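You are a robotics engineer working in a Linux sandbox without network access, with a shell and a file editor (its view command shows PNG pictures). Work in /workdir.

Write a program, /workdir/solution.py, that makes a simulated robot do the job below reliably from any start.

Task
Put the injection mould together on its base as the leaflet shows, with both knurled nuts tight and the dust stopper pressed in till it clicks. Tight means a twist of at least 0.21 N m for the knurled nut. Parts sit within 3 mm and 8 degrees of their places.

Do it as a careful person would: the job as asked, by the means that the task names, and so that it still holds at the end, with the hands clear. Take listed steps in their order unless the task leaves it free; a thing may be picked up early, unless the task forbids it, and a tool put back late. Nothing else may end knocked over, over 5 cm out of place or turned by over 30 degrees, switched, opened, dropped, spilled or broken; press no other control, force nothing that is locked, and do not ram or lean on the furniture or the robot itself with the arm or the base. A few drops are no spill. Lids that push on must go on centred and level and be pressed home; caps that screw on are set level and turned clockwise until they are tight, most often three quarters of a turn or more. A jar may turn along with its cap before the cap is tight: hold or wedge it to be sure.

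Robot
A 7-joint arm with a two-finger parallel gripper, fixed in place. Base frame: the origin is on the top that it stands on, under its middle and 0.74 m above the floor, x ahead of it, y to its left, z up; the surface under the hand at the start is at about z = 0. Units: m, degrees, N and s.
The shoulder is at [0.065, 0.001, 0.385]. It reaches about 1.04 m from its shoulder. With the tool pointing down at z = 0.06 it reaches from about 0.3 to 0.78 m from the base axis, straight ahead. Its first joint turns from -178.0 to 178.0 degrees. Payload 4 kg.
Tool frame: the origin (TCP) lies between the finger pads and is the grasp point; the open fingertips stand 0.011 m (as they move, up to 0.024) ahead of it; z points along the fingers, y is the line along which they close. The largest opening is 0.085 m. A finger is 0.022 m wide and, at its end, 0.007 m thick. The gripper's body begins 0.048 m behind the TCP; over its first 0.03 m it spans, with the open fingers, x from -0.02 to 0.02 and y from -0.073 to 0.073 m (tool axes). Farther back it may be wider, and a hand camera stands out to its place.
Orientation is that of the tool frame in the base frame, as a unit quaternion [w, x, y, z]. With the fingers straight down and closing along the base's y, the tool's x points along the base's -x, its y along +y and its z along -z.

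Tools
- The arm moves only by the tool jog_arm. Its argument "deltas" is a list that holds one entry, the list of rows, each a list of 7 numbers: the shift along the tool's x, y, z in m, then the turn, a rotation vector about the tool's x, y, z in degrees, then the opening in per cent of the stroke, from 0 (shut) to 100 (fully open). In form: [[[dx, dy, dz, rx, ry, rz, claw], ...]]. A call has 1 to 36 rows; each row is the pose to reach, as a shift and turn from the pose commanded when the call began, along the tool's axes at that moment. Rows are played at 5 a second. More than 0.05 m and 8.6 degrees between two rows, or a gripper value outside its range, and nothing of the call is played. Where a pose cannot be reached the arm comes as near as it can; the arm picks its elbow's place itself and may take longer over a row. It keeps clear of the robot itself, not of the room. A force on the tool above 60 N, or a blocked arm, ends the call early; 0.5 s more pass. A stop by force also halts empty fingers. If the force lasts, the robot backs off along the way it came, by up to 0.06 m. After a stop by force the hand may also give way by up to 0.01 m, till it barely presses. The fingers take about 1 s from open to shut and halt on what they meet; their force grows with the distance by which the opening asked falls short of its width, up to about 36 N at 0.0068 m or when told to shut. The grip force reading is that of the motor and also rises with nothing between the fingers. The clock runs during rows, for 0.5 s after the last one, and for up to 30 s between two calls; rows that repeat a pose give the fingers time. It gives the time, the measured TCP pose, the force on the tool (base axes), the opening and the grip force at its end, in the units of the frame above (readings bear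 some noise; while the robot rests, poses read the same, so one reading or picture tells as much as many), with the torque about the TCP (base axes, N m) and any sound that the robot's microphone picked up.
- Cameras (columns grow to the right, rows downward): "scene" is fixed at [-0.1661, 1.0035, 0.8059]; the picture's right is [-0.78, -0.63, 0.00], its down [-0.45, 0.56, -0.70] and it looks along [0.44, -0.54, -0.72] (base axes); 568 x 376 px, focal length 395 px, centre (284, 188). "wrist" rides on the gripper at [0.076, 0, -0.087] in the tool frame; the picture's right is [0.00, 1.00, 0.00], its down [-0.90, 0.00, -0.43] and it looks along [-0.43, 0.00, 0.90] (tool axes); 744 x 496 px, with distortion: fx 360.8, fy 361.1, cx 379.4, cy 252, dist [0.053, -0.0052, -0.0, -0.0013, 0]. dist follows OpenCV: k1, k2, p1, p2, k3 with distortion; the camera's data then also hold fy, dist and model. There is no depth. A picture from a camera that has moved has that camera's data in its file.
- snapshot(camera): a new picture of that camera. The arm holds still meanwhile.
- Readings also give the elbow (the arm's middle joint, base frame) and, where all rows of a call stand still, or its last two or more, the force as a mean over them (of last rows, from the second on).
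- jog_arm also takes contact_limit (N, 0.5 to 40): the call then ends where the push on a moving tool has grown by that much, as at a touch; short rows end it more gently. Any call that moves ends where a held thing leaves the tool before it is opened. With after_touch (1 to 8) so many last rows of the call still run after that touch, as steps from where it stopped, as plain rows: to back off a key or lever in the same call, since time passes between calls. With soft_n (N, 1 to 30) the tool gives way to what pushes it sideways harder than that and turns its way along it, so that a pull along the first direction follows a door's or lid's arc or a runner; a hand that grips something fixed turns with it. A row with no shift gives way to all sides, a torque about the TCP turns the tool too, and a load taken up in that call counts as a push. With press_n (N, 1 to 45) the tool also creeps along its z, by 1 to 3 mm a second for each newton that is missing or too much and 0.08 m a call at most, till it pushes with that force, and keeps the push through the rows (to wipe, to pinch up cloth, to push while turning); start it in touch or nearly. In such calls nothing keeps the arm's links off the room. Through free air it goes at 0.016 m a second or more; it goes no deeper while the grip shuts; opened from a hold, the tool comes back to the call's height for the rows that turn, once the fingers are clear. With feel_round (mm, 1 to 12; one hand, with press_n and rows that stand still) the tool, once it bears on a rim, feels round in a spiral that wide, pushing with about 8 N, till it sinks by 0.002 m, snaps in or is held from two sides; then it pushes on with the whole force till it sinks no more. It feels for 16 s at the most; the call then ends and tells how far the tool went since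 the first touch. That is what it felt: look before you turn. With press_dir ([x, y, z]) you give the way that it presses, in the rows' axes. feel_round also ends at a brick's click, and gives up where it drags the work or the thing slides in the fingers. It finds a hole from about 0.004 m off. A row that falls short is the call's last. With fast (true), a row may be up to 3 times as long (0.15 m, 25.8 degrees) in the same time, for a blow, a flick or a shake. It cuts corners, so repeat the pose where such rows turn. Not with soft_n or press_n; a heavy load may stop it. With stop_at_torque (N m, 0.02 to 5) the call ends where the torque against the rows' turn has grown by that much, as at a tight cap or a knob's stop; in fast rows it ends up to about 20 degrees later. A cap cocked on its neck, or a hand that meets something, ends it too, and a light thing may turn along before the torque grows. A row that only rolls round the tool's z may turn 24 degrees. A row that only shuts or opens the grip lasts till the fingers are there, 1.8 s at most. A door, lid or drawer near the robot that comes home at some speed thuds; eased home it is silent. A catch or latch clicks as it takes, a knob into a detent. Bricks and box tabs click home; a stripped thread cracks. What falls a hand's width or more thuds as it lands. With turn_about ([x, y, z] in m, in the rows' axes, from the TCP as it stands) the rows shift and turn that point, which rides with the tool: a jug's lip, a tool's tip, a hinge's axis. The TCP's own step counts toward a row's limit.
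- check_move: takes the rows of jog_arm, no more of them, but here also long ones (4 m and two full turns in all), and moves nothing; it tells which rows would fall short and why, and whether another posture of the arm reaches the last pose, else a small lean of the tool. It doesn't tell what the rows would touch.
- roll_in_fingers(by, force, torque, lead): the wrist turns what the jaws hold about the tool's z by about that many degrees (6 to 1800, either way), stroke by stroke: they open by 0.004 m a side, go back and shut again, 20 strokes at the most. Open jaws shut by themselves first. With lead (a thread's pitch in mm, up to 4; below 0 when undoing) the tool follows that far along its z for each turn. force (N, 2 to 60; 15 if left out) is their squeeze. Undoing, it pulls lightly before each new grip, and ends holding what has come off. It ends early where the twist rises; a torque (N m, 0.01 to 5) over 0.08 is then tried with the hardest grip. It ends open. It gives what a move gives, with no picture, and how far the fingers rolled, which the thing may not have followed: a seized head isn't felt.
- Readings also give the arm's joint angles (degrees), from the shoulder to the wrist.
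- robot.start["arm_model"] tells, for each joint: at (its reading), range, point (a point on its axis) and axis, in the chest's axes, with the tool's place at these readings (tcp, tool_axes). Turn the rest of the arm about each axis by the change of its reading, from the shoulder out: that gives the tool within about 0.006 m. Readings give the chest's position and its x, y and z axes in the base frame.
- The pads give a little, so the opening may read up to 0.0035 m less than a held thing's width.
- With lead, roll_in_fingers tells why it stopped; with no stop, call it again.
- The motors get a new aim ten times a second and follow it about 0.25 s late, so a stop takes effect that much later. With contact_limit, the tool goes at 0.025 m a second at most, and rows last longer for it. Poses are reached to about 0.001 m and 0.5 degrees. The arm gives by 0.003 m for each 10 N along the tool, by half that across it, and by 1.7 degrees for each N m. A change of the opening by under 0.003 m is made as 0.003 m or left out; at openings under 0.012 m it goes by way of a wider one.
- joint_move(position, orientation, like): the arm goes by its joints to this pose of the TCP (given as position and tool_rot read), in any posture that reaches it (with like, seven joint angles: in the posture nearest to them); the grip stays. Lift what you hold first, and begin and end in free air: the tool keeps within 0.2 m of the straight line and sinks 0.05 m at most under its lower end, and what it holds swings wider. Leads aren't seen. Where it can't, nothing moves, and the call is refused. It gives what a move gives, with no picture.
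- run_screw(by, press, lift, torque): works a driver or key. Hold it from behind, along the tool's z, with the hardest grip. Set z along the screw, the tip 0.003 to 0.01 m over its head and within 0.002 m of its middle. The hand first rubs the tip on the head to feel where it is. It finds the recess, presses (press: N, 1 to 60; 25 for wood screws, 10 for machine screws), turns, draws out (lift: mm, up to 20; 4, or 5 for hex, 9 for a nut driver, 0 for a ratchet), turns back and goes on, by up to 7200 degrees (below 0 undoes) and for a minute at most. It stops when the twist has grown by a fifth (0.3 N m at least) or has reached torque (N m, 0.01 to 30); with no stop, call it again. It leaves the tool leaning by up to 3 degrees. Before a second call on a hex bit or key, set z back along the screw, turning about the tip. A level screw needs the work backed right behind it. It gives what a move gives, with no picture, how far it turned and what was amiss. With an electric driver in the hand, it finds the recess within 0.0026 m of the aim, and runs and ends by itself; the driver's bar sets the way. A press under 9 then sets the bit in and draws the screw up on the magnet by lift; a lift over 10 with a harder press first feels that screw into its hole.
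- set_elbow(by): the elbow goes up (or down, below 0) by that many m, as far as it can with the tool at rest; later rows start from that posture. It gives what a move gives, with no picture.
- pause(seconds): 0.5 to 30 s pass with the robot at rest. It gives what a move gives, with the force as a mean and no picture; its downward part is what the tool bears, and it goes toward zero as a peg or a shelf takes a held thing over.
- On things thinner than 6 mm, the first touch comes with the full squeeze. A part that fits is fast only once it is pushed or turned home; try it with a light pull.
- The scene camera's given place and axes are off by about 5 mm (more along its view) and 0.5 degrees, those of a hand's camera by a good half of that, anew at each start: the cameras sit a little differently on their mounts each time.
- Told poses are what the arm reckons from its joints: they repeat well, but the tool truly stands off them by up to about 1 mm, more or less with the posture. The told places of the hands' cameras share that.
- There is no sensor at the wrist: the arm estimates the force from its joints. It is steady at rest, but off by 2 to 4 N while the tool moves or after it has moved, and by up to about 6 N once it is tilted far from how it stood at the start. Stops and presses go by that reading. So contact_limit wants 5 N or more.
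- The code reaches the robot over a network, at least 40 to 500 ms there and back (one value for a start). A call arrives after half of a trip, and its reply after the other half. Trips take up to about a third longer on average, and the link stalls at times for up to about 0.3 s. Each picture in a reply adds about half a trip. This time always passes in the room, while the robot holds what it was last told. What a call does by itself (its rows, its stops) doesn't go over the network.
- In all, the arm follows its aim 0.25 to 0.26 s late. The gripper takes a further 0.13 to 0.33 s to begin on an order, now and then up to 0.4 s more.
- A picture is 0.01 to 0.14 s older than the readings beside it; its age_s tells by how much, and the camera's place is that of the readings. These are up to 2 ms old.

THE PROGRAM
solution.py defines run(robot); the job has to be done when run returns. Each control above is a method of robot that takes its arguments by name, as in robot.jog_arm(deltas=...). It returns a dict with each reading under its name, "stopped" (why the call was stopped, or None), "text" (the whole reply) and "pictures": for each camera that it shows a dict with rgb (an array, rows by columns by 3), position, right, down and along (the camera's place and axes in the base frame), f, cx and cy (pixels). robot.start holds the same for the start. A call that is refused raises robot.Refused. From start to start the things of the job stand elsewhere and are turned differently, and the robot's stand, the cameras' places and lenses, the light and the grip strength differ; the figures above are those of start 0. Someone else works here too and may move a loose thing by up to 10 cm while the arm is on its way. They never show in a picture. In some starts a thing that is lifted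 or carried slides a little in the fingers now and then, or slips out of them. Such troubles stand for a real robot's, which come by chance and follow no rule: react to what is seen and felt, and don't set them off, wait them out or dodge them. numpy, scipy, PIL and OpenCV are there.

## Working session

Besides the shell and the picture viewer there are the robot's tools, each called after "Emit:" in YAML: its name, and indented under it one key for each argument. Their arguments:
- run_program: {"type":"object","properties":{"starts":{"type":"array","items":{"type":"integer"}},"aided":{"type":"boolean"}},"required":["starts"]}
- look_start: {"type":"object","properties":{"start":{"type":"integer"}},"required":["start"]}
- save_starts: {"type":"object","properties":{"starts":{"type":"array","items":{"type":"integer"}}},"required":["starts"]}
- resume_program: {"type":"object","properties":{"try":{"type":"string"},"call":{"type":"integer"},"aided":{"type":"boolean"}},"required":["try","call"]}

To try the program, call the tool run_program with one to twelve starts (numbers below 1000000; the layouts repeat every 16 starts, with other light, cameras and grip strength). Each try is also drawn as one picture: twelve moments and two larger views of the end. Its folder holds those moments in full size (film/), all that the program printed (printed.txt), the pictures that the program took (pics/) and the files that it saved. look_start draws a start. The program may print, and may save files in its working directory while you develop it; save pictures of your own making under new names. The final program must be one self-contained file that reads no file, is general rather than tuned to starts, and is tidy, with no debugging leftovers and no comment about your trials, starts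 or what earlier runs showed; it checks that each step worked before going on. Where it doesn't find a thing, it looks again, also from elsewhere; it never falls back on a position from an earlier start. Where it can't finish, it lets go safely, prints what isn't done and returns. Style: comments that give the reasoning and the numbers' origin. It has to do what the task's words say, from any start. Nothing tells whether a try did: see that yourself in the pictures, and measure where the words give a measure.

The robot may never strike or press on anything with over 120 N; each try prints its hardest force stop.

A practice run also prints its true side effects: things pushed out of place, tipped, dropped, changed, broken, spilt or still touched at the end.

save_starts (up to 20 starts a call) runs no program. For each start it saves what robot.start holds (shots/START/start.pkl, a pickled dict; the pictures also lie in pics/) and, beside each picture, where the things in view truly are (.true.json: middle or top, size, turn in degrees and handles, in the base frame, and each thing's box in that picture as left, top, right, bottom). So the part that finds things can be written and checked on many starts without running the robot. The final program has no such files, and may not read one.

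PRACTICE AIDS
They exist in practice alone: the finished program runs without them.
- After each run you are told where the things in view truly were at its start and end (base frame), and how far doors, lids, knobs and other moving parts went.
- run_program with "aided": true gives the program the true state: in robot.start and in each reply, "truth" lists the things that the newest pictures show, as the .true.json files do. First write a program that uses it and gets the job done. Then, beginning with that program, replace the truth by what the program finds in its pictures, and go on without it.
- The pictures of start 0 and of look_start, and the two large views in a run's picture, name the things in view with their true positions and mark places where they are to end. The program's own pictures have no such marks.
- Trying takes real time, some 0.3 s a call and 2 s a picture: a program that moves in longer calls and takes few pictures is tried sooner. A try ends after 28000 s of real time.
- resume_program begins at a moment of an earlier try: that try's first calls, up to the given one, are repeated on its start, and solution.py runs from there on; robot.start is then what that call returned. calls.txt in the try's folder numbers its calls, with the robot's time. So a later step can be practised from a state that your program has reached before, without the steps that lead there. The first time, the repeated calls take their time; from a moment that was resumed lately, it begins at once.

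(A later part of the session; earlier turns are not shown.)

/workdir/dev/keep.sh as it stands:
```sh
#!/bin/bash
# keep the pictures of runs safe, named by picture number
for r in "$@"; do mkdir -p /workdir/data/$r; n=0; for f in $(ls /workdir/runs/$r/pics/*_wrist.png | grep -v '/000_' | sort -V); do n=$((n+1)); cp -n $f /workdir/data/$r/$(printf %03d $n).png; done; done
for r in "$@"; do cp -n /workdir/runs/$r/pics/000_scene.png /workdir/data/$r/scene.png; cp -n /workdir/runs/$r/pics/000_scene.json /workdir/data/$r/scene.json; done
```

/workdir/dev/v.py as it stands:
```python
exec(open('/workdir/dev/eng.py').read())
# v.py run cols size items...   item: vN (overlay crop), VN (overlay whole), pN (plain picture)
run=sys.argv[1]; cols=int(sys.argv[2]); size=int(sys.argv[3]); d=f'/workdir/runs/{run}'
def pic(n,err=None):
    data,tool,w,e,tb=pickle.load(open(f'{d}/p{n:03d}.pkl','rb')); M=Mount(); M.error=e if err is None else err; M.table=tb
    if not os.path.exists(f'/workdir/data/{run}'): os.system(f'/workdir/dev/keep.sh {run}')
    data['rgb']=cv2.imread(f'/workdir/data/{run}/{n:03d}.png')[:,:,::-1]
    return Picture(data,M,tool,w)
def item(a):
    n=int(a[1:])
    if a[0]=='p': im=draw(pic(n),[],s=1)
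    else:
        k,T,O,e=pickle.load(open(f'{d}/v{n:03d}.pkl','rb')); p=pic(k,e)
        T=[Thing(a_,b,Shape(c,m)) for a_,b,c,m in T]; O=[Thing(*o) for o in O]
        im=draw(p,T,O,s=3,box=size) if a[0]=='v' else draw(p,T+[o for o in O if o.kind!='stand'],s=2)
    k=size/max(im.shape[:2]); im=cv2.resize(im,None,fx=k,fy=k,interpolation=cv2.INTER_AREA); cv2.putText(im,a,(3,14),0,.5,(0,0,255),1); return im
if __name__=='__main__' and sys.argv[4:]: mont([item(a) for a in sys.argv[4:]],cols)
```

Emit:
run_program:
  starts: [80,82,86,1020,2009,2008,2003,1023]

```text
start 80: the program ran to its end; ended at 1933 s after 681 calls; force stops 0; side effects: none; picture: runs/039_start80/film.png
truly, at the start (base frame, m): ejector plate middle [0.435, 0.539, 0.006], turned 32.0 degrees; retainer plate middle [0.128, 0.391, 0.005], turned 122.0 degrees; core plate middle [0.117, 0.577, 0.01], turned -98.0 degrees; cavity plate middle [0.259, 0.628, 0.009], turned 129.0 degrees; ejector pin middle [0.399, 0.372, 0.048], turned -107.0 degrees; ejector pin middle [0.387, 0.334, 0.048], turned -107.0 degrees; ejector pin middle [0.376, 0.296, 0.048], turned -107.0 degrees; ejector pin middle [0.364, 0.257, 0.048], turned -107.0 degrees; spacer block middle [0.237, 0.824, 0.026], turned -75.0 degrees; return spring middle [0.14, 0.026, 0.015], turned -118.0 degrees; core insert middle [0.165, 0.281, 0.01], turned 136.0 degrees; spacer block middle [0.344, 0.835, 0.026], turned 131.0 degrees; return spring middle [0.409, 0.07, 0.015], turned 104.0 degrees; core insert middle [0.351, 0.077, 0.01], turned 54.0 degrees; sprue bush middle [0.386, 0.447, 0.017], turned 36.0 degrees; locating ring middle [0.001, 0.285, 0.006], turned -67.0 degrees
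truly, at the end (base frame, m): ejector plate middle [0.235, 0.424, 0.026], turned 90.0 degrees; retainer plate middle [0.235, 0.424, 0.037], turned 90.0 degrees; core plate middle [0.235, 0.424, 0.082], turned -90.0 degrees; cavity plate middle [0.235, 0.424, 0.101], turned 90.0 degrees; spacer block middle [0.235, 0.354, 0.046], turned -90.0 degrees; spacer block middle [0.235, 0.494, 0.046], turned 90.0 degrees; sprue bush middle [0.235, 0.425, 0.109], turned 62.0 degrees; locating ring middle [0.235, 0.425, 0.116], turned -97.0 degrees; knurled nut middle [0.235, 0.354, 0.118], turned -110.0 degrees; knurled nut middle [0.235, 0.494, 0.118], turned -97.0 degrees; dust stopper middle [0.235, 0.425, 0.129], turned 162.0 degrees; pin block middle [0.367, 0.267, 0.012], turned -107.0 degrees; leaflet middle [0.616, 0.412, 0.133], turned -90.0 degrees
The mould is together, both nuts are tight and the stopper has clicked in.

start 82: the program ran to its end; ended at 1977 s after 613 calls; force stops 0; side effects: none; picture: runs/039_start82/film.png
truly, at the start (base frame, m): ejector plate middle [0.849, 0.207, 0.006], turned 91.0 degrees; retainer plate middle [0.464, 0.301, 0.005], turned 127.0 degrees; core plate middle [0.541, 0.388, 0.01], turned 154.0 degrees; cavity plate middle [0.684, 0.209, 0.009], turned -133.0 degrees; ejector pin middle [0.408, -0.052, 0.048], turned -128.0 degrees; ejector pin middle [0.383, -0.083, 0.048], turned -128.0 degrees; ejector pin middle [0.358, -0.114, 0.048], turned -128.0 degrees; ejector pin middle [0.334, -0.146, 0.048], turned -128.0 degrees; spacer block middle [0.674, 0.416, 0.026], turned 137.0 degrees; return spring middle [0.59, 0.13, 0.015], turned -173.0 degrees; core insert middle [0.246,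 -0.024, 0.01], turned -44.0 degrees; spacer block middle [0.582, 0.022, 0.026], turned -109.0 degrees; return spring middle [0.54, -0.115, 0.015], turned 92.0 degrees; core insert middle [0.312, 0.017, 0.01], turned -62.0 degrees; sprue bush middle [0.48, -0.178, 0.017], turned 58.0 degrees; locating ring middle [0.405, -0.324, 0.006], turned -18.0 degrees
truly, at the end (base frame, m): ejector plate middle [0.466, 0.133, 0.026], turned -135.0 degrees; retainer plate middle [0.466, 0.133, 0.037], turned -135.0 degrees; core plate middle [0.466, 0.133, 0.082], turned -135.0 degrees; cavity plate middle [0.466, 0.133, 0.101], turned -135.0 degrees; spacer block middle [0.516, 0.183, 0.046], turned 45.0 degrees; spacer block middle [0.417, 0.084, 0.046], turned -135.0 degrees; sprue bush middle [0.467, 0.133, 0.109], turned 102.0 degrees; locating ring middle [0.467, 0.134, 0.116], turned 72.0 degrees; knurled nut middle [0.515, 0.183, 0.118], turned -107.0 degrees; knurled nut middle [0.416, 0.084, 0.118], turned -36.0 degrees; dust stopper middle [0.467, 0.133, 0.129], turned 49.0 degrees; pin block middle [0.339, -0.138, 0.012], turned -128.0 degrees; leaflet middle [0.745, -0.122, 0.133], turned -134.0 degrees
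The mould is together, both nuts are tight and the stopper has clicked in.

start 86: the program ran to its end; ended at 1577 s after 624 calls; force stops 0; side effects: none; picture: runs/039_start86/film.png
truly, at the start (base frame, m): ejector plate middle [0.301, 0.371, 0.006], turned -157.0 degrees; retainer plate middle [0.376, 0.275, 0.005], turned 127.0 degrees; core plate middle [0.197, 0.119, 0.01], turned -51.0 degrees; cavity plate middle [0.331, 0.149, 0.009], turned -27.0 degrees; ejector pin middle [0.468, 0.065, 0.048], turned -42.0 degrees; ejector pin middle [0.498, 0.038, 0.048], turned -42.0 degrees; ejector pin middle [0.528, 0.011, 0.048], turned -42.0 degrees; ejector pin middle [0.557, -0.015, 0.048], turned -42.0 degrees; spacer block middle [0.202, 0.286, 0.026], turned -148.0 degrees; return spring middle [0.344, -0.253, 0.015], turned 28.0 degrees; core insert middle [0.522, -0.096, 0.01], turned -91.0 degrees; spacer block middle [0.174, -0.08, 0.026], turned 165.0 degrees; return spring middle [0.364, -0.14, 0.015], turned -67.0 degrees; core insert middle [0.318, -0.197, 0.01], turned -148.0 degrees; sprue bush middle [0.469, -0.208, 0.017], turned 64.0 degrees; locating ring middle [0.598, 0.053, 0.006], turned -132.0 degrees
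truly, at the end (base frame, m): ejector plate middle [0.361, -0.029, 0.026], turned 135.0 degrees; retainer plate middle [0.362, -0.029, 0.037], turned -45.0 degrees; core plate middle [0.361, -0.029, 0.082], turned -45.0 degrees; cavity plate middle [0.361, -0.029, 0.101], turned -45.0 degrees; spacer block middle [0.312, 0.021, 0.046], turned -45.0 degrees; spacer block middle [0.411, -0.079, 0.046], turned 135.0 degrees; sprue bush middle [0.361, -0.029, 0.109], turned 94.0 degrees; locating ring middle [0.361, -0.029, 0.116], turned -133.0 degrees; knurled nut middle [0.312, 0.021, 0.118], turned -162.0 degrees; knurled nut middle [0.411, -0.078, 0.118], turned -143.0 degrees; dust stopper middle [0.361, -0.029, 0.129], turned 93.0 degrees; pin block middle [0.55, -0.008, 0.012], turned -42.0 degrees; leaflet middle [0.622, 0.246, 0.133], turned -45.0 degrees
Trying again: the ejector is no longer there.
The mould is together, both nuts are tight and the stopper has clicked in.

start 1020: the program ran to its end; ended at 3072 s after 1078 calls; force stops 0; side effects: none; picture: runs/039_start1020/film.png
truly, at the start (base frame, m): ejector plate middle [0.617, 0.338, 0.006], turned -163.0 degrees; retainer plate middle [0.498, -0.063, 0.005], turned -118.0 degrees; core plate middle [0.31, 0.184, 0.01], turned -116.0 degrees; cavity plate middle [0.504, 0.111, 0.009], turned -147.0 degrees; ejector pin middle [0.385, -0.177, 0.048], turned -134.0 degrees; ejector pin middle [0.358, -0.206, 0.048], turned -134.0 degrees; ejector pin middle [0.33, -0.235, 0.048], turned -134.0 degrees; spacer block middle [0.765, 0.233, 0.026], turned -1.0 degrees; return spring middle [0.331, -0.144, 0.015], turned 109.0 degrees; core insert middle [0.176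, -0.369, 0.01], turned -135.0 degrees; spacer block middle [0.67, 0.141, 0.026], turned -60.0 degrees; return spring middle [0.076, -0.375, 0.015], turned -179.0 degrees; core insert middle [0.248, -0.15, 0.01], turned -5.0 degrees; sprue bush middle [0.391, -0.086, 0.017], turned 123.0 degrees; locating ring middle [0.088, -0.286, 0.006], turned -127.0 degrees; knurled nut middle [0.198, -0.243, 0.008], turned 83.0 degrees
truly, at the end (base frame, m): ejector plate middle [0.325, -0.008, 0.026], turned -135.0 degrees; retainer plate middle [0.325, -0.008, 0.037], turned -135.0 degrees; core plate middle [0.324, -0.008, 0.082], turned -135.0 degrees; cavity plate middle [0.325, -0.008, 0.101], turned -135.0 degrees; spacer block middle [0.374, 0.042, 0.046], turned 45.0 degrees; sprue bush middle [0.325, -0.008, 0.109], turned 137.0 degrees; locating ring middle [0.325, -0.008, 0.116], turned -38.0 degrees; knurled nut middle [0.374, 0.042, 0.118], turned 140.0 degrees; knurled nut middle [0.275, -0.057, 0.118], turned 34.0 degrees
Trying again: the retainer slipped from the fingers.
Trying again: the spring slipped from the fingers.
Trying again: the insert slipped from the fingers.
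Trying again: the stopper slipped from the fingers.
Trying again: there is no stopper in sight.
Trying again: there is no stopper in sight.
Trying again: there is no stopper in sight.
Trying again: there is no stopper in sight.
Trying again: there is no stopper in sight.
Trying again: there is no stopper in sight.
Trying again: there is no stopper in sight.
Trying again: there is no stopper in sight.
Trying again: there is no stopper in sight.
Trying again: there is no stopper in sight.
Trying again: there is no stopper in sight.
Trying again: there is no stopper in sight.
Stopped: the stopper could not be put in. Not done: stopper.

start 2009: the program ran to its end; ended at 1767 s after 595 calls; force stops 0; side effects: none; picture: runs/039_start2009/film.png
truly, at the start (base frame, m): ejector plate middle [0.057, 0.524, 0.006], turned -141.0 degrees; retainer plate middle [0.325, 0.377, 0.005], turned 16.0 degrees; core plate middle [0.234, 0.055, 0.01], turned -75.0 degrees; cavity plate middle [0.16, 0.293, 0.009], turned -30.0 degrees; ejector pin middle [0.484, 0.382, 0.048], turned 0.0 degrees; ejector pin middle [0.524, 0.382, 0.048], turned 0.0 degrees; ejector pin middle [0.564, 0.382, 0.048], turned 0.0 degrees; ejector pin middle [0.604, 0.382, 0.048], turned 0.0 degrees; spacer block middle [0.065, 0.405, 0.026], turned -77.0 degrees; return spring middle [0.7, 0.217, 0.015], turned -100.0 degrees; core insert middle [0.625, 0.29, 0.01], turned 93.0 degrees; spacer block middle [0.157, 0.395, 0.026], turned -90.0 degrees; return spring middle [0.753, 0.356, 0.015], turned 85.0 degrees; core insert middle [0.501, 0.145, 0.01], turned -102.0 degrees; sprue bush middle [0.533, 0.45, 0.017], turned 53.0 degrees; locating ring middle [0.526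, 0.058, 0.006], turned 26.0 degrees
truly, at the end (base frame, m): ejector plate middle [0.376, 0.235, 0.026], turned 0.0 degrees; retainer plate middle [0.376, 0.235, 0.037], turned 0.0 degrees; core plate middle [0.376, 0.235, 0.082], turned 180.0 degrees; cavity plate middle [0.376, 0.235, 0.101], turned 180.0 degrees; spacer block middle [0.446, 0.235, 0.046], turned 180.0 degrees; spacer block middle [0.306, 0.235, 0.046], turned 180.0 degrees; sprue bush middle [0.377, 0.236, 0.109], turned 38.0 degrees; locating ring middle [0.377, 0.235, 0.116], turned 55.0 degrees; knurled nut middle [0.306, 0.235, 0.118], turned -148.0 degrees; knurled nut middle [0.446, 0.235, 0.118], turned 83.0 degrees; dust stopper middle [0.377, 0.236, 0.129], turned 120.0 degrees; pin block middle [0.594, 0.382, 0.012], turned 0.0 degrees; leaflet middle [0.359, 0.596, 0.133], turned 1.0 degrees
Trying again: the pin slipped from the fingers.
The mould is together, both nuts are tight and the stopper has clicked in.

start 2008: the program ran to its end; ended at 2540 s after 875 calls; force stops 0; side effects: none; picture: runs/039_start2008/film.png
truly, at the start (base frame, m): ejector plate middle [0.413, 0.161, 0.006], turned 11.0 degrees; retainer plate middle [0.521, 0.001, 0.005], turned 46.0 degrees; core plate middle [0.216, -0.158, 0.01], turned -57.0 degrees; cavity plate middle [0.266, 0.123, 0.009], turned -25.0 degrees; ejector pin middle [0.597, -0.08, 0.048], turned -20.0 degrees; ejector pin middle [0.634, -0.094, 0.048], turned -20.0 degrees; ejector pin middle [0.672, -0.107, 0.048], turned -20.0 degrees; ejector pin middle [0.71, -0.121, 0.048], turned -20.0 degrees; spacer block middle [0.157, 0.305, 0.026], turned 146.0 degrees; return spring middle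 [0.587, 0.104, 0.015], turned 63.0 degrees; core insert middle [0.445, 0.061, 0.01], turned 160.0 degrees; spacer block middle [0.383, 0.373, 0.026], turned 58.0 degrees; return spring middle [0.62, -0.216, 0.015], turned -155.0 degrees; core insert middle [0.452, -0.371, 0.01], turned -12.0 degrees; sprue bush middle [0.589, -0.011, 0.017], turned 172.0 degrees; locating ring middle [0.45, -0.269, 0.006], turned 22.0 degrees
truly, at the end (base frame, m): ejector plate middle [0.433, -0.1, 0.026], turned -45.0 degrees; retainer plate middle [0.432, -0.1, 0.037], turned -45.0 degrees; core plate middle [0.432, -0.1, 0.082], turned -45.0 degrees; cavity plate middle [0.432, -0.099, 0.101], turned -45.0 degrees; spacer block middle [0.383, -0.05, 0.046], turned -45.0 degrees; spacer block middle [0.482, -0.149, 0.046], turned -45.0 degrees; sprue bush middle [0.589, -0.011, 0.017], turned 172.0 degrees; locating ring middle [0.45, -0.269, 0.006], turned 22.0 degrees; knurled nut middle [0.383, -0.05, 0.118], turned 15.0 degrees; knurled nut middle [0.482, -0.149, 0.118], turned -127.0 degrees; dust stopper middle [0.454, -0.266, 0.009], turned 64.0 degrees; pin block middle [0.7, -0.117, 0.012], turned -20.0 degrees; leaflet middle [0.712, 0.166, 0.133], turned -44.0 degrees
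Trying again: the nut slipped from the fingers.
Stopped: the nut could not be put in. Not done: nut, bush, ring, stopper.

start 2003: the program ran to its end; ended at 1453 s after 573 calls; force stops 0; side effects: none; picture: runs/039_start2003/film.png
truly, at the start (base frame, m): ejector plate middle [0.498, 0.112, 0.006], turned -15.0 degrees; retainer plate middle [0.583, -0.223, 0.005], turned 2.0 degrees; core plate middle [0.289, -0.112, 0.01], turned -85.0 degrees; cavity plate middle [0.263, 0.116, 0.009], turned -35.0 degrees; ejector pin middle [0.61, -0.027, 0.048], turned -50.0 degrees; ejector pin middle [0.636, -0.058, 0.048], turned -50.0 degrees; ejector pin middle [0.662, -0.088, 0.048], turned -50.0 degrees; ejector pin middle [0.688, -0.119, 0.048], turned -50.0 degrees; spacer block middle [0.295, 0.208, 0.026], turned 105.0 degrees; return spring middle [0.494, -0.029, 0.015], turned 145.0 degrees; core insert middle [0.463, -0.3, 0.01], turned 8.0 degrees; spacer block middle [0.24, 0.014, 0.026], turned -33.0 degrees; return spring middle [0.791, -0.098, 0.015], turned -156.0 degrees; core insert middle [0.823, -0.253, 0.01], turned 166.0 degrees; sprue bush middle [0.694, -0.014, 0.017], turned 155.0 degrees; locating ring middle [0.549, -0.35, 0.006], turned 138.0 degrees
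truly, at the end (base frame, m): ejector plate middle [0.432, -0.1, 0.026], turned -45.0 degrees; retainer plate middle [0.433, -0.1, 0.037], turned -45.0 degrees; core plate middle [0.432, -0.099, 0.082], turned -45.0 degrees; cavity plate middle [0.432, -0.099, 0.101], turned -45.0 degrees; spacer block middle [0.383, -0.05, 0.046], turned -45.0 degrees; spacer block middle [0.482, -0.149, 0.046], turned -46.0 degrees; sprue bush middle [0.432, -0.099, 0.109], turned 143.0 degrees; locating ring middle [0.432, -0.1, 0.116], turned 122.0 degrees; knurled nut middle [0.383, -0.05, 0.118], turned -16.0 degrees; knurled nut middle [0.482, -0.149, 0.118], turned -32.0 degrees; dust stopper middle [0.432, -0.099, 0.129], turned 20.0 degrees; pin block middle [0.681, -0.111, 0.012], turned -50.0 degrees; leaflet middle [0.703, 0.172, 0.133], turned -45.0 degrees
The mould is together, both nuts are tight and the stopper has clicked in.

start 1023: the program ran to its end; ended at 1906 s after 656 calls; force stops 0; side effects: none; picture: runs/039_start1023/film.png
truly, at the start (base frame, m): ejector plate middle [0.359, 0.032, 0.006], turned 137.0 degrees; retainer plate middle [0.452, 0.094, 0.005], turned -53.0 degrees; core plate middle [0.264, -0.088, 0.01], turned -138.0 degrees; cavity plate middle [0.237, 0.237, 0.009], turned -117.0 degrees; ejector pin middle [0.559, -0.101, 0.048], turned -45.0 degrees; ejector pin middle [0.588, -0.129, 0.048], turned -45.0 degrees; ejector pin middle [0.616, -0.158, 0.048], turned -45.0 degrees; ejector pin middle [0.644, -0.186, 0.048], turned -45.0 degrees; spacer block middle [0.324, 0.185, 0.026], turned 0.0 degrees; return spring middle [0.622, -0.29, 0.015], turned -165.0 degrees; core insert middle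 [0.644, -0.347, 0.01], turned -175.0 degrees; spacer block middle [0.149, -0.179, 0.026], turned 177.0 degrees; return spring middle [0.299, -0.165, 0.015], turned -36.0 degrees; core insert middle [0.77, -0.181, 0.01], turned -176.0 degrees; sprue bush middle [0.424, -0.262, 0.011], turned 114.0 degrees; locating ring middle [0.799, -0.335, 0.006], turned -134.0 degrees
truly, at the end (base frame, m): ejector plate middle [0.432, -0.171, 0.026], turned 135.0 degrees; retainer plate middle [0.433, -0.171, 0.037], turned -45.0 degrees; core plate middle [0.432, -0.17, 0.082], turned 135.0 degrees; cavity plate middle [0.432, -0.17, 0.101], turned 135.0 degrees; spacer block middle [0.383, -0.121, 0.046], turned -45.0 degrees; spacer block middle [0.482, -0.22, 0.046], turned 135.0 degrees; sprue bush middle [0.432, -0.171, 0.109], turned -143.0 degrees; locating ring middle [0.432, -0.171, 0.116], turned -135.0 degrees; knurled nut middle [0.482, -0.22, 0.118], turned -106.0 degrees; knurled nut middle [0.383, -0.121, 0.118], turned -107.0 degrees; dust stopper middle [0.432, -0.171, 0.129], turned -22.0 degrees; pin block middle [0.637, -0.179, 0.012], turned -45.0 degrees; leaflet middle [0.649, 0.145, 0.133], turned -44.0 degrees
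Trying again: the spacer slipped from the fingers.
Trying again: the spacer slipped from the fingers.
Trying again: the ejector slipped from the fingers.
The mould is together, both nuts are tight and the stopper has clicked in.
```

```bash
cd /workdir && dev/keep.sh $(cd runs; ls -d 039*) 2>&1 | tail -3; grep -v '^      \.' runs/039_start1020/log.txt | grep -A32 '===== stopper' | cut -c1-170; grep -v '^      \.' runs/039_start2008/log.txt | grep -A90 '===== nut' | grep -v refit | cut -c1-250
```

```text
===== stopper (0, 0, 119)
 plan stopper   205.8 -115.0   9.5 yaw    0 tilt   0 m 0.67 (array([267.14, -45.08, 335.86,   3.82,   0.  ,   2.67, -14.61]), 19.8, 31.8)
   refit stopper   205.8 -114.9   9.5 yaw    0 tilt   0 m 0.75 moved [0.03 0.05 0.  ]
 plan stopper   205.8 -114.9   9.5 yaw    0 tilt   0 m 0.75 (array([267.17, -45.07, 335.85,   3.83,   0.  ,   2.68, -14.62]), 19.8, 31.8)
   refit stopper   205.7 -115.1   9.5 yaw    0 tilt   0 m 0.80 moved [-0.1  -0.17 -0.01]
   last look 1.0 0 0.8
   grasp 19.9 tilt 15
   held 0.74 [ 3.97  0.07 37.27] moved [-0.62  0.07 -0.04] [ 0.01 -0.32 -0.01]
!! trouble the stopper slipped from the fingers [298.2 -59.3 183.1] 2155.3
   search stopper [293. -58. 156.] pictures to 170 []
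   refit rack      309.0 -256.2  12.1 yaw -134 tilt   0 m 0.76 moved [ 0.31 -0.03 -0.  ]
   refit rack      309.0 -256.2  12.1 yaw -134 tilt   0 m 0.75 moved [-0.06  0.01 -0.01]
   search stopper [325.  -8. 128.] pictures to 173 []
   refit rack      309.0 -256.1  12.1 yaw -134 tilt   0 m 0.79 moved [0.01 0.09 0.01]
   refit rack      309.0 -256.1  12.1 yaw -134 tilt   0 m 0.78 moved [ 0.03 -0.01 -0.  ]
   searched []
!! trouble there is no stopper in sight [289.5 513.  340.8] 2260.8
   search stopper [325.  -8. 128.] pictures to 186 []
   refit rack      309.4 -256.1  12.1 yaw -134 tilt   0 m 0.78 moved [ 0.33 -0.05 -0.01]
   refit rack      308.8 -255.9  12.1 yaw -134 tilt   0 m 0.75 moved [-0.51  0.2  -0.01]
   searched []
!! trouble there is no stopper in sight [104.1 560.7 340.5] 2335.2
   search stopper [325.  -8. 128.] pictures to 199 []
   refit rack      309.4 -256.0  12.1 yaw -134 tilt   0 m 0.80 moved [ 0.6  -0.11 -0.  ]
   refit rack      308.8 -256.2  12.1 yaw -134 tilt   0 m 0.75 moved [-0.65 -0.16 -0.01]
   searched []
!! trouble there is no stopper in sight [407.1 441.9 340.3] 2405.7
   search stopper [325.  -8. 128.] pictures to 212 []
   refit rack      309.2 -256.1  12.1 yaw -134 tilt   0 m 0.79 moved [0.42 0.06 0.  ]
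   refit rack      308.7 -256.0  12.1 yaw -134 tilt   0 m 0.76 moved [-0.46  0.1  -0.01]
   searched []
!! trouble there is no stopper in sight [290.1 513.3 339.7] 2479.2
   search stopper [325.  -8. 128.] pictures to 225 []
===== nut (-70, 0, 110)
 plan nut       556.4 -182.3   8.1 yaw   -0 tilt   0 m 0.81 (array([529.05, -20.16, 336.62,  -0.01,   0.  ,  32.41,  20.16]), 29.4, 41.4)
 plan nut       556.2 -182.5   8.1 yaw   -0 tilt   0 m 0.78 (array([528.84, -20.18, 336.63,  -0.01,   0.  ,  32.38,  20.19]), 29.4, 41.4)
   last look 1.0 0 0.67
   grasp 29.7 tilt 0
   held 0.72 [-0.34  0.37 27.31] moved [0.1  0.37 0.  ] [ 0.02 -0.17  0.  ]
   held 0.73 [-0.14  0.22 27.33] moved [ 0.2  -0.16  0.02] [-0.02  0.01 -0.  ]
   mould 0.6 [ 0.27  0.18 -0.1 ] [0.09 0.05 0.08]
   held 0.74 [-0.4   0.37 27.3 ] moved [-0.26  0.15 -0.03] [-0.01 -0.1  -0.  ]
   mould 0.6 [ 0.21  0.19 -0.08] [0.09 0.05 0.05]
   down [-0.26 -0.12  7.92] False
   started 7.5 7.5
   mould 0.6 [ 0.65 -0.23  0.24] [ 0.14 -0.02  0.03]
   seated 0.72 1.0 [-0.32  0.02  7.31]
   rolled 3.8 : 930.0 strokes: 6
   rolled 1.1 : 720.0 strokes: 5
   rolled -0.0 : 373.0 strokes: 5 stopped: the twist at the wrist rose to the torque asked for
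   rolled -0.2 : 1.0 strokes: 2 stopped: the twist at the wrist rose to the torque asked for
   mould 0.6 [ 0.69 -0.33  0.18] [0.1  0.02 0.04]
   seated 0.69 0.67 [-0.21 -0.01 -0.32]
===== nut (70, 0, 110)
 plan nut       711.7 -292.2   8.1 yaw    0 tilt   0 m 0.82 (array([714.23, -24.16, 336.65,   0.03,   0.  ,  70.56,  -5.87]), 29.4, 41.4)
 plan nut       711.2 -291.7   8.1 yaw    0 tilt   0 m 0.76 (array([713.62, -24.13, 336.66,   0.01,   0.  ,  70.33,  -5.87]), 29.4, 41.4)
   last look 1.0 0 0.68
   grasp 29.0 tilt 0
   held 0.68 [-0.1   0.14 26.62] moved [0.36 0.14 0.03] [ 0.   -0.02  0.  ]
!! trouble the nut slipped from the fingers [ 692.7 -278.5  168. ] 1040.3
   search nut [ 692. -278.  150.] pictures to 117 []
   searched ['nut       746.0 -307.5   7.9 yaw   -0 tilt   0 m 0.61']
 plan nut       746.0 -307.5   7.9 yaw   -0 tilt   0 m 0.61 (array([709.15, -23.79, 333.65,  -1.68,   0.  ,  61.03,  -4.69]), 29.4, 41.4)
 plan nut       747.1 -308.0   7.9 yaw   -0 tilt   0 m 0.47 (array([710.27, -23.79, 333.64,  -1.69,   0.  ,  61.43,  -4.67]), 29.4, 41.4)
   last look 1.0 0 0.31
   grasp 30.1 tilt 8
   held poor 0.25
   held 0.6 [-4.71  0.53 32.66] moved [-3.62  0.53  5.45] [-0.   -0.72 -0.  ]
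   held poor 0.59
   held 0.59 [-4.71  0.43 32.58] moved [ 0.   -0.1  -0.08] [-0.01 -0.15 -0.  ]
   mould 0.6 [ 0.21  0.37 -0.07] [0.13 0.01 0.02]
   held poor 0.61
   held 0.61 [-4.94  0.15 32.48] moved [-0.23 -0.28 -0.1 ] [-0.   -0.05 -0.  ]
   mould 0.6 [ 0.56  0.25 -0.05] [0.11 0.02 0.02]
   down [-0.46 -0.13  1.62] False
   started 1.1 1.1
   mould 0.6 [ 0.34 -0.27  0.12] [ 0.12  0.03 -0.01]
   seated 0.7 1.0 [-0.02 -0.09  1.52]
   rolled -1.2 : 950.0 strokes: 6
   rolled -1.2 : 720.0 strokes: 5
   rolled 0.5 : 351.0 strokes: 5 stopped: the twist at the wrist rose to the torque asked for
   rolled 0.5 : 1.0 strokes: 2 stopped: the twist at the wrist rose to the torque asked for
   mould 0.6 [ 0.39 -0.29  0.12] [0.06 0.   0.04]
   seated 0.35 0.58 [-0.37  0.22 -2.  ]
   search nut [383. -51. 116.] pictures to 127 []
   hole nut       382.6  -50.1 113.5 yaw  135 tilt   0 m 0.72
   searched ['nut       382.6  -50.1 113.5 yaw  135 tilt   0 m 0.72']
   rolled 1.7 : 21.0 strokes: 2 stopped: the twist at the wrist rose to the torque asked for
   rolled 1.6 : 30.0 strokes: 1
   mould 0.6 [ 0.45 -0.25  0.17] [0.06 0.   0.03]
   seated 0.34 0.64 [-0.07  0.1  -0.34]
   search nut [383. -51. 118.] pictures to 131 []
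   hole nut       382.8  -50.1 113.4 yaw  135 tilt   0 m 0.71
   searched ['nut       382.8  -50.1 113.4 yaw  135 tilt   0 m 0.71']
   rolled 1.2 : 21.0 strokes: 2 stopped: the twist at the wrist rose to the torque asked for
   rolled 1.3 : 30.0 strokes: 1
   mould 0.6 [ 0.47 -0.48  0.19] [0.07 0.   0.04]
   seated 0.35 0.64 [-0.07  0.06 -0.53]
   search nut [383. -51. 117.] pictures to 135 []
   hole nut       382.8  -50.2 113.7 yaw  135 tilt   0 m 0.68
   searched ['nut       382.8  -50.2 113.7 yaw  135 tilt   0 m 0.68']
   rolled 1.0 : 1.0 strokes: 2 stopped: the twist at the wrist rose to the torque asked for
   rolled 1.2 : 30.0 strokes: 2
   mould 0.6 [ 0.51 -0.33  0.14] [0.05 0.   0.03]
   seated 0.34 0.64 [-0.17  0.18 -1.26]
   search nut [383. -51. 117.] pictures to 139 []
   hole nut       382.8  -50.0 113.6 yaw  135 tilt   0 m 0.71
   searched ['nut       382.8  -50.0 113.6 yaw  135 tilt   0 m 0.71']
   rolled 1.2 : 0.0 strokes: 2 stopped: the twist at the wrist rose to the torque asked for
   rolled 1.3 : 19.0 strokes: 2 stopped: the twist at the wrist rose to the torque asked for
   mould 0.6 [ 0.62 -0.22 -0.  ] [0.11 0.01 0.04]
   seated 0.37 0.64 [-0.35 -0.06 -1.88]
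   search nut [383. -51. 116.] pictures to 143 []
   hole nut       382.8  -50.2 113.1 yaw  135 tilt   0 m 0.70
   searched ['nut       382.8  -50.2 113.1 yaw  135 tilt   0 m 0.70']
```

```bash
cd /workdir && python dev/v.py 039_start1020 4 420 p168 p169 p170 p171 p172 p173 p174 p175 p176 p177 p178 p179 p180 p181 p182 p183; cp /tmp/a.png /tmp/a1.png; grep -n 'picture 1[12][0-9]$\|view \(9\|10\|11\)[0-9]$' runs/039_start2008/log.txt | tail -42 | awk '{printf "%s %s; ", $3,$4}';  python dev/v.py 039_start2008 3 560 p118 p119 p120 p123 p124 p125
```

```text
view 98; view 99; view 100; view 101; view 102; view 103; view 104; view 105; view 106; view 107; view 108; view 109; view 110; view 111; view 112; view 113; view 114; picture 110; view 115; picture 111; view 116; picture 112; view 117; picture 113; picture 114; view 118; picture 115; picture 116; picture 117; picture 118; view 119; picture 119; picture 120; picture 121; picture 122; picture 123; picture 124; picture 125; picture 126; picture 127; picture 128; picture 129; 
```

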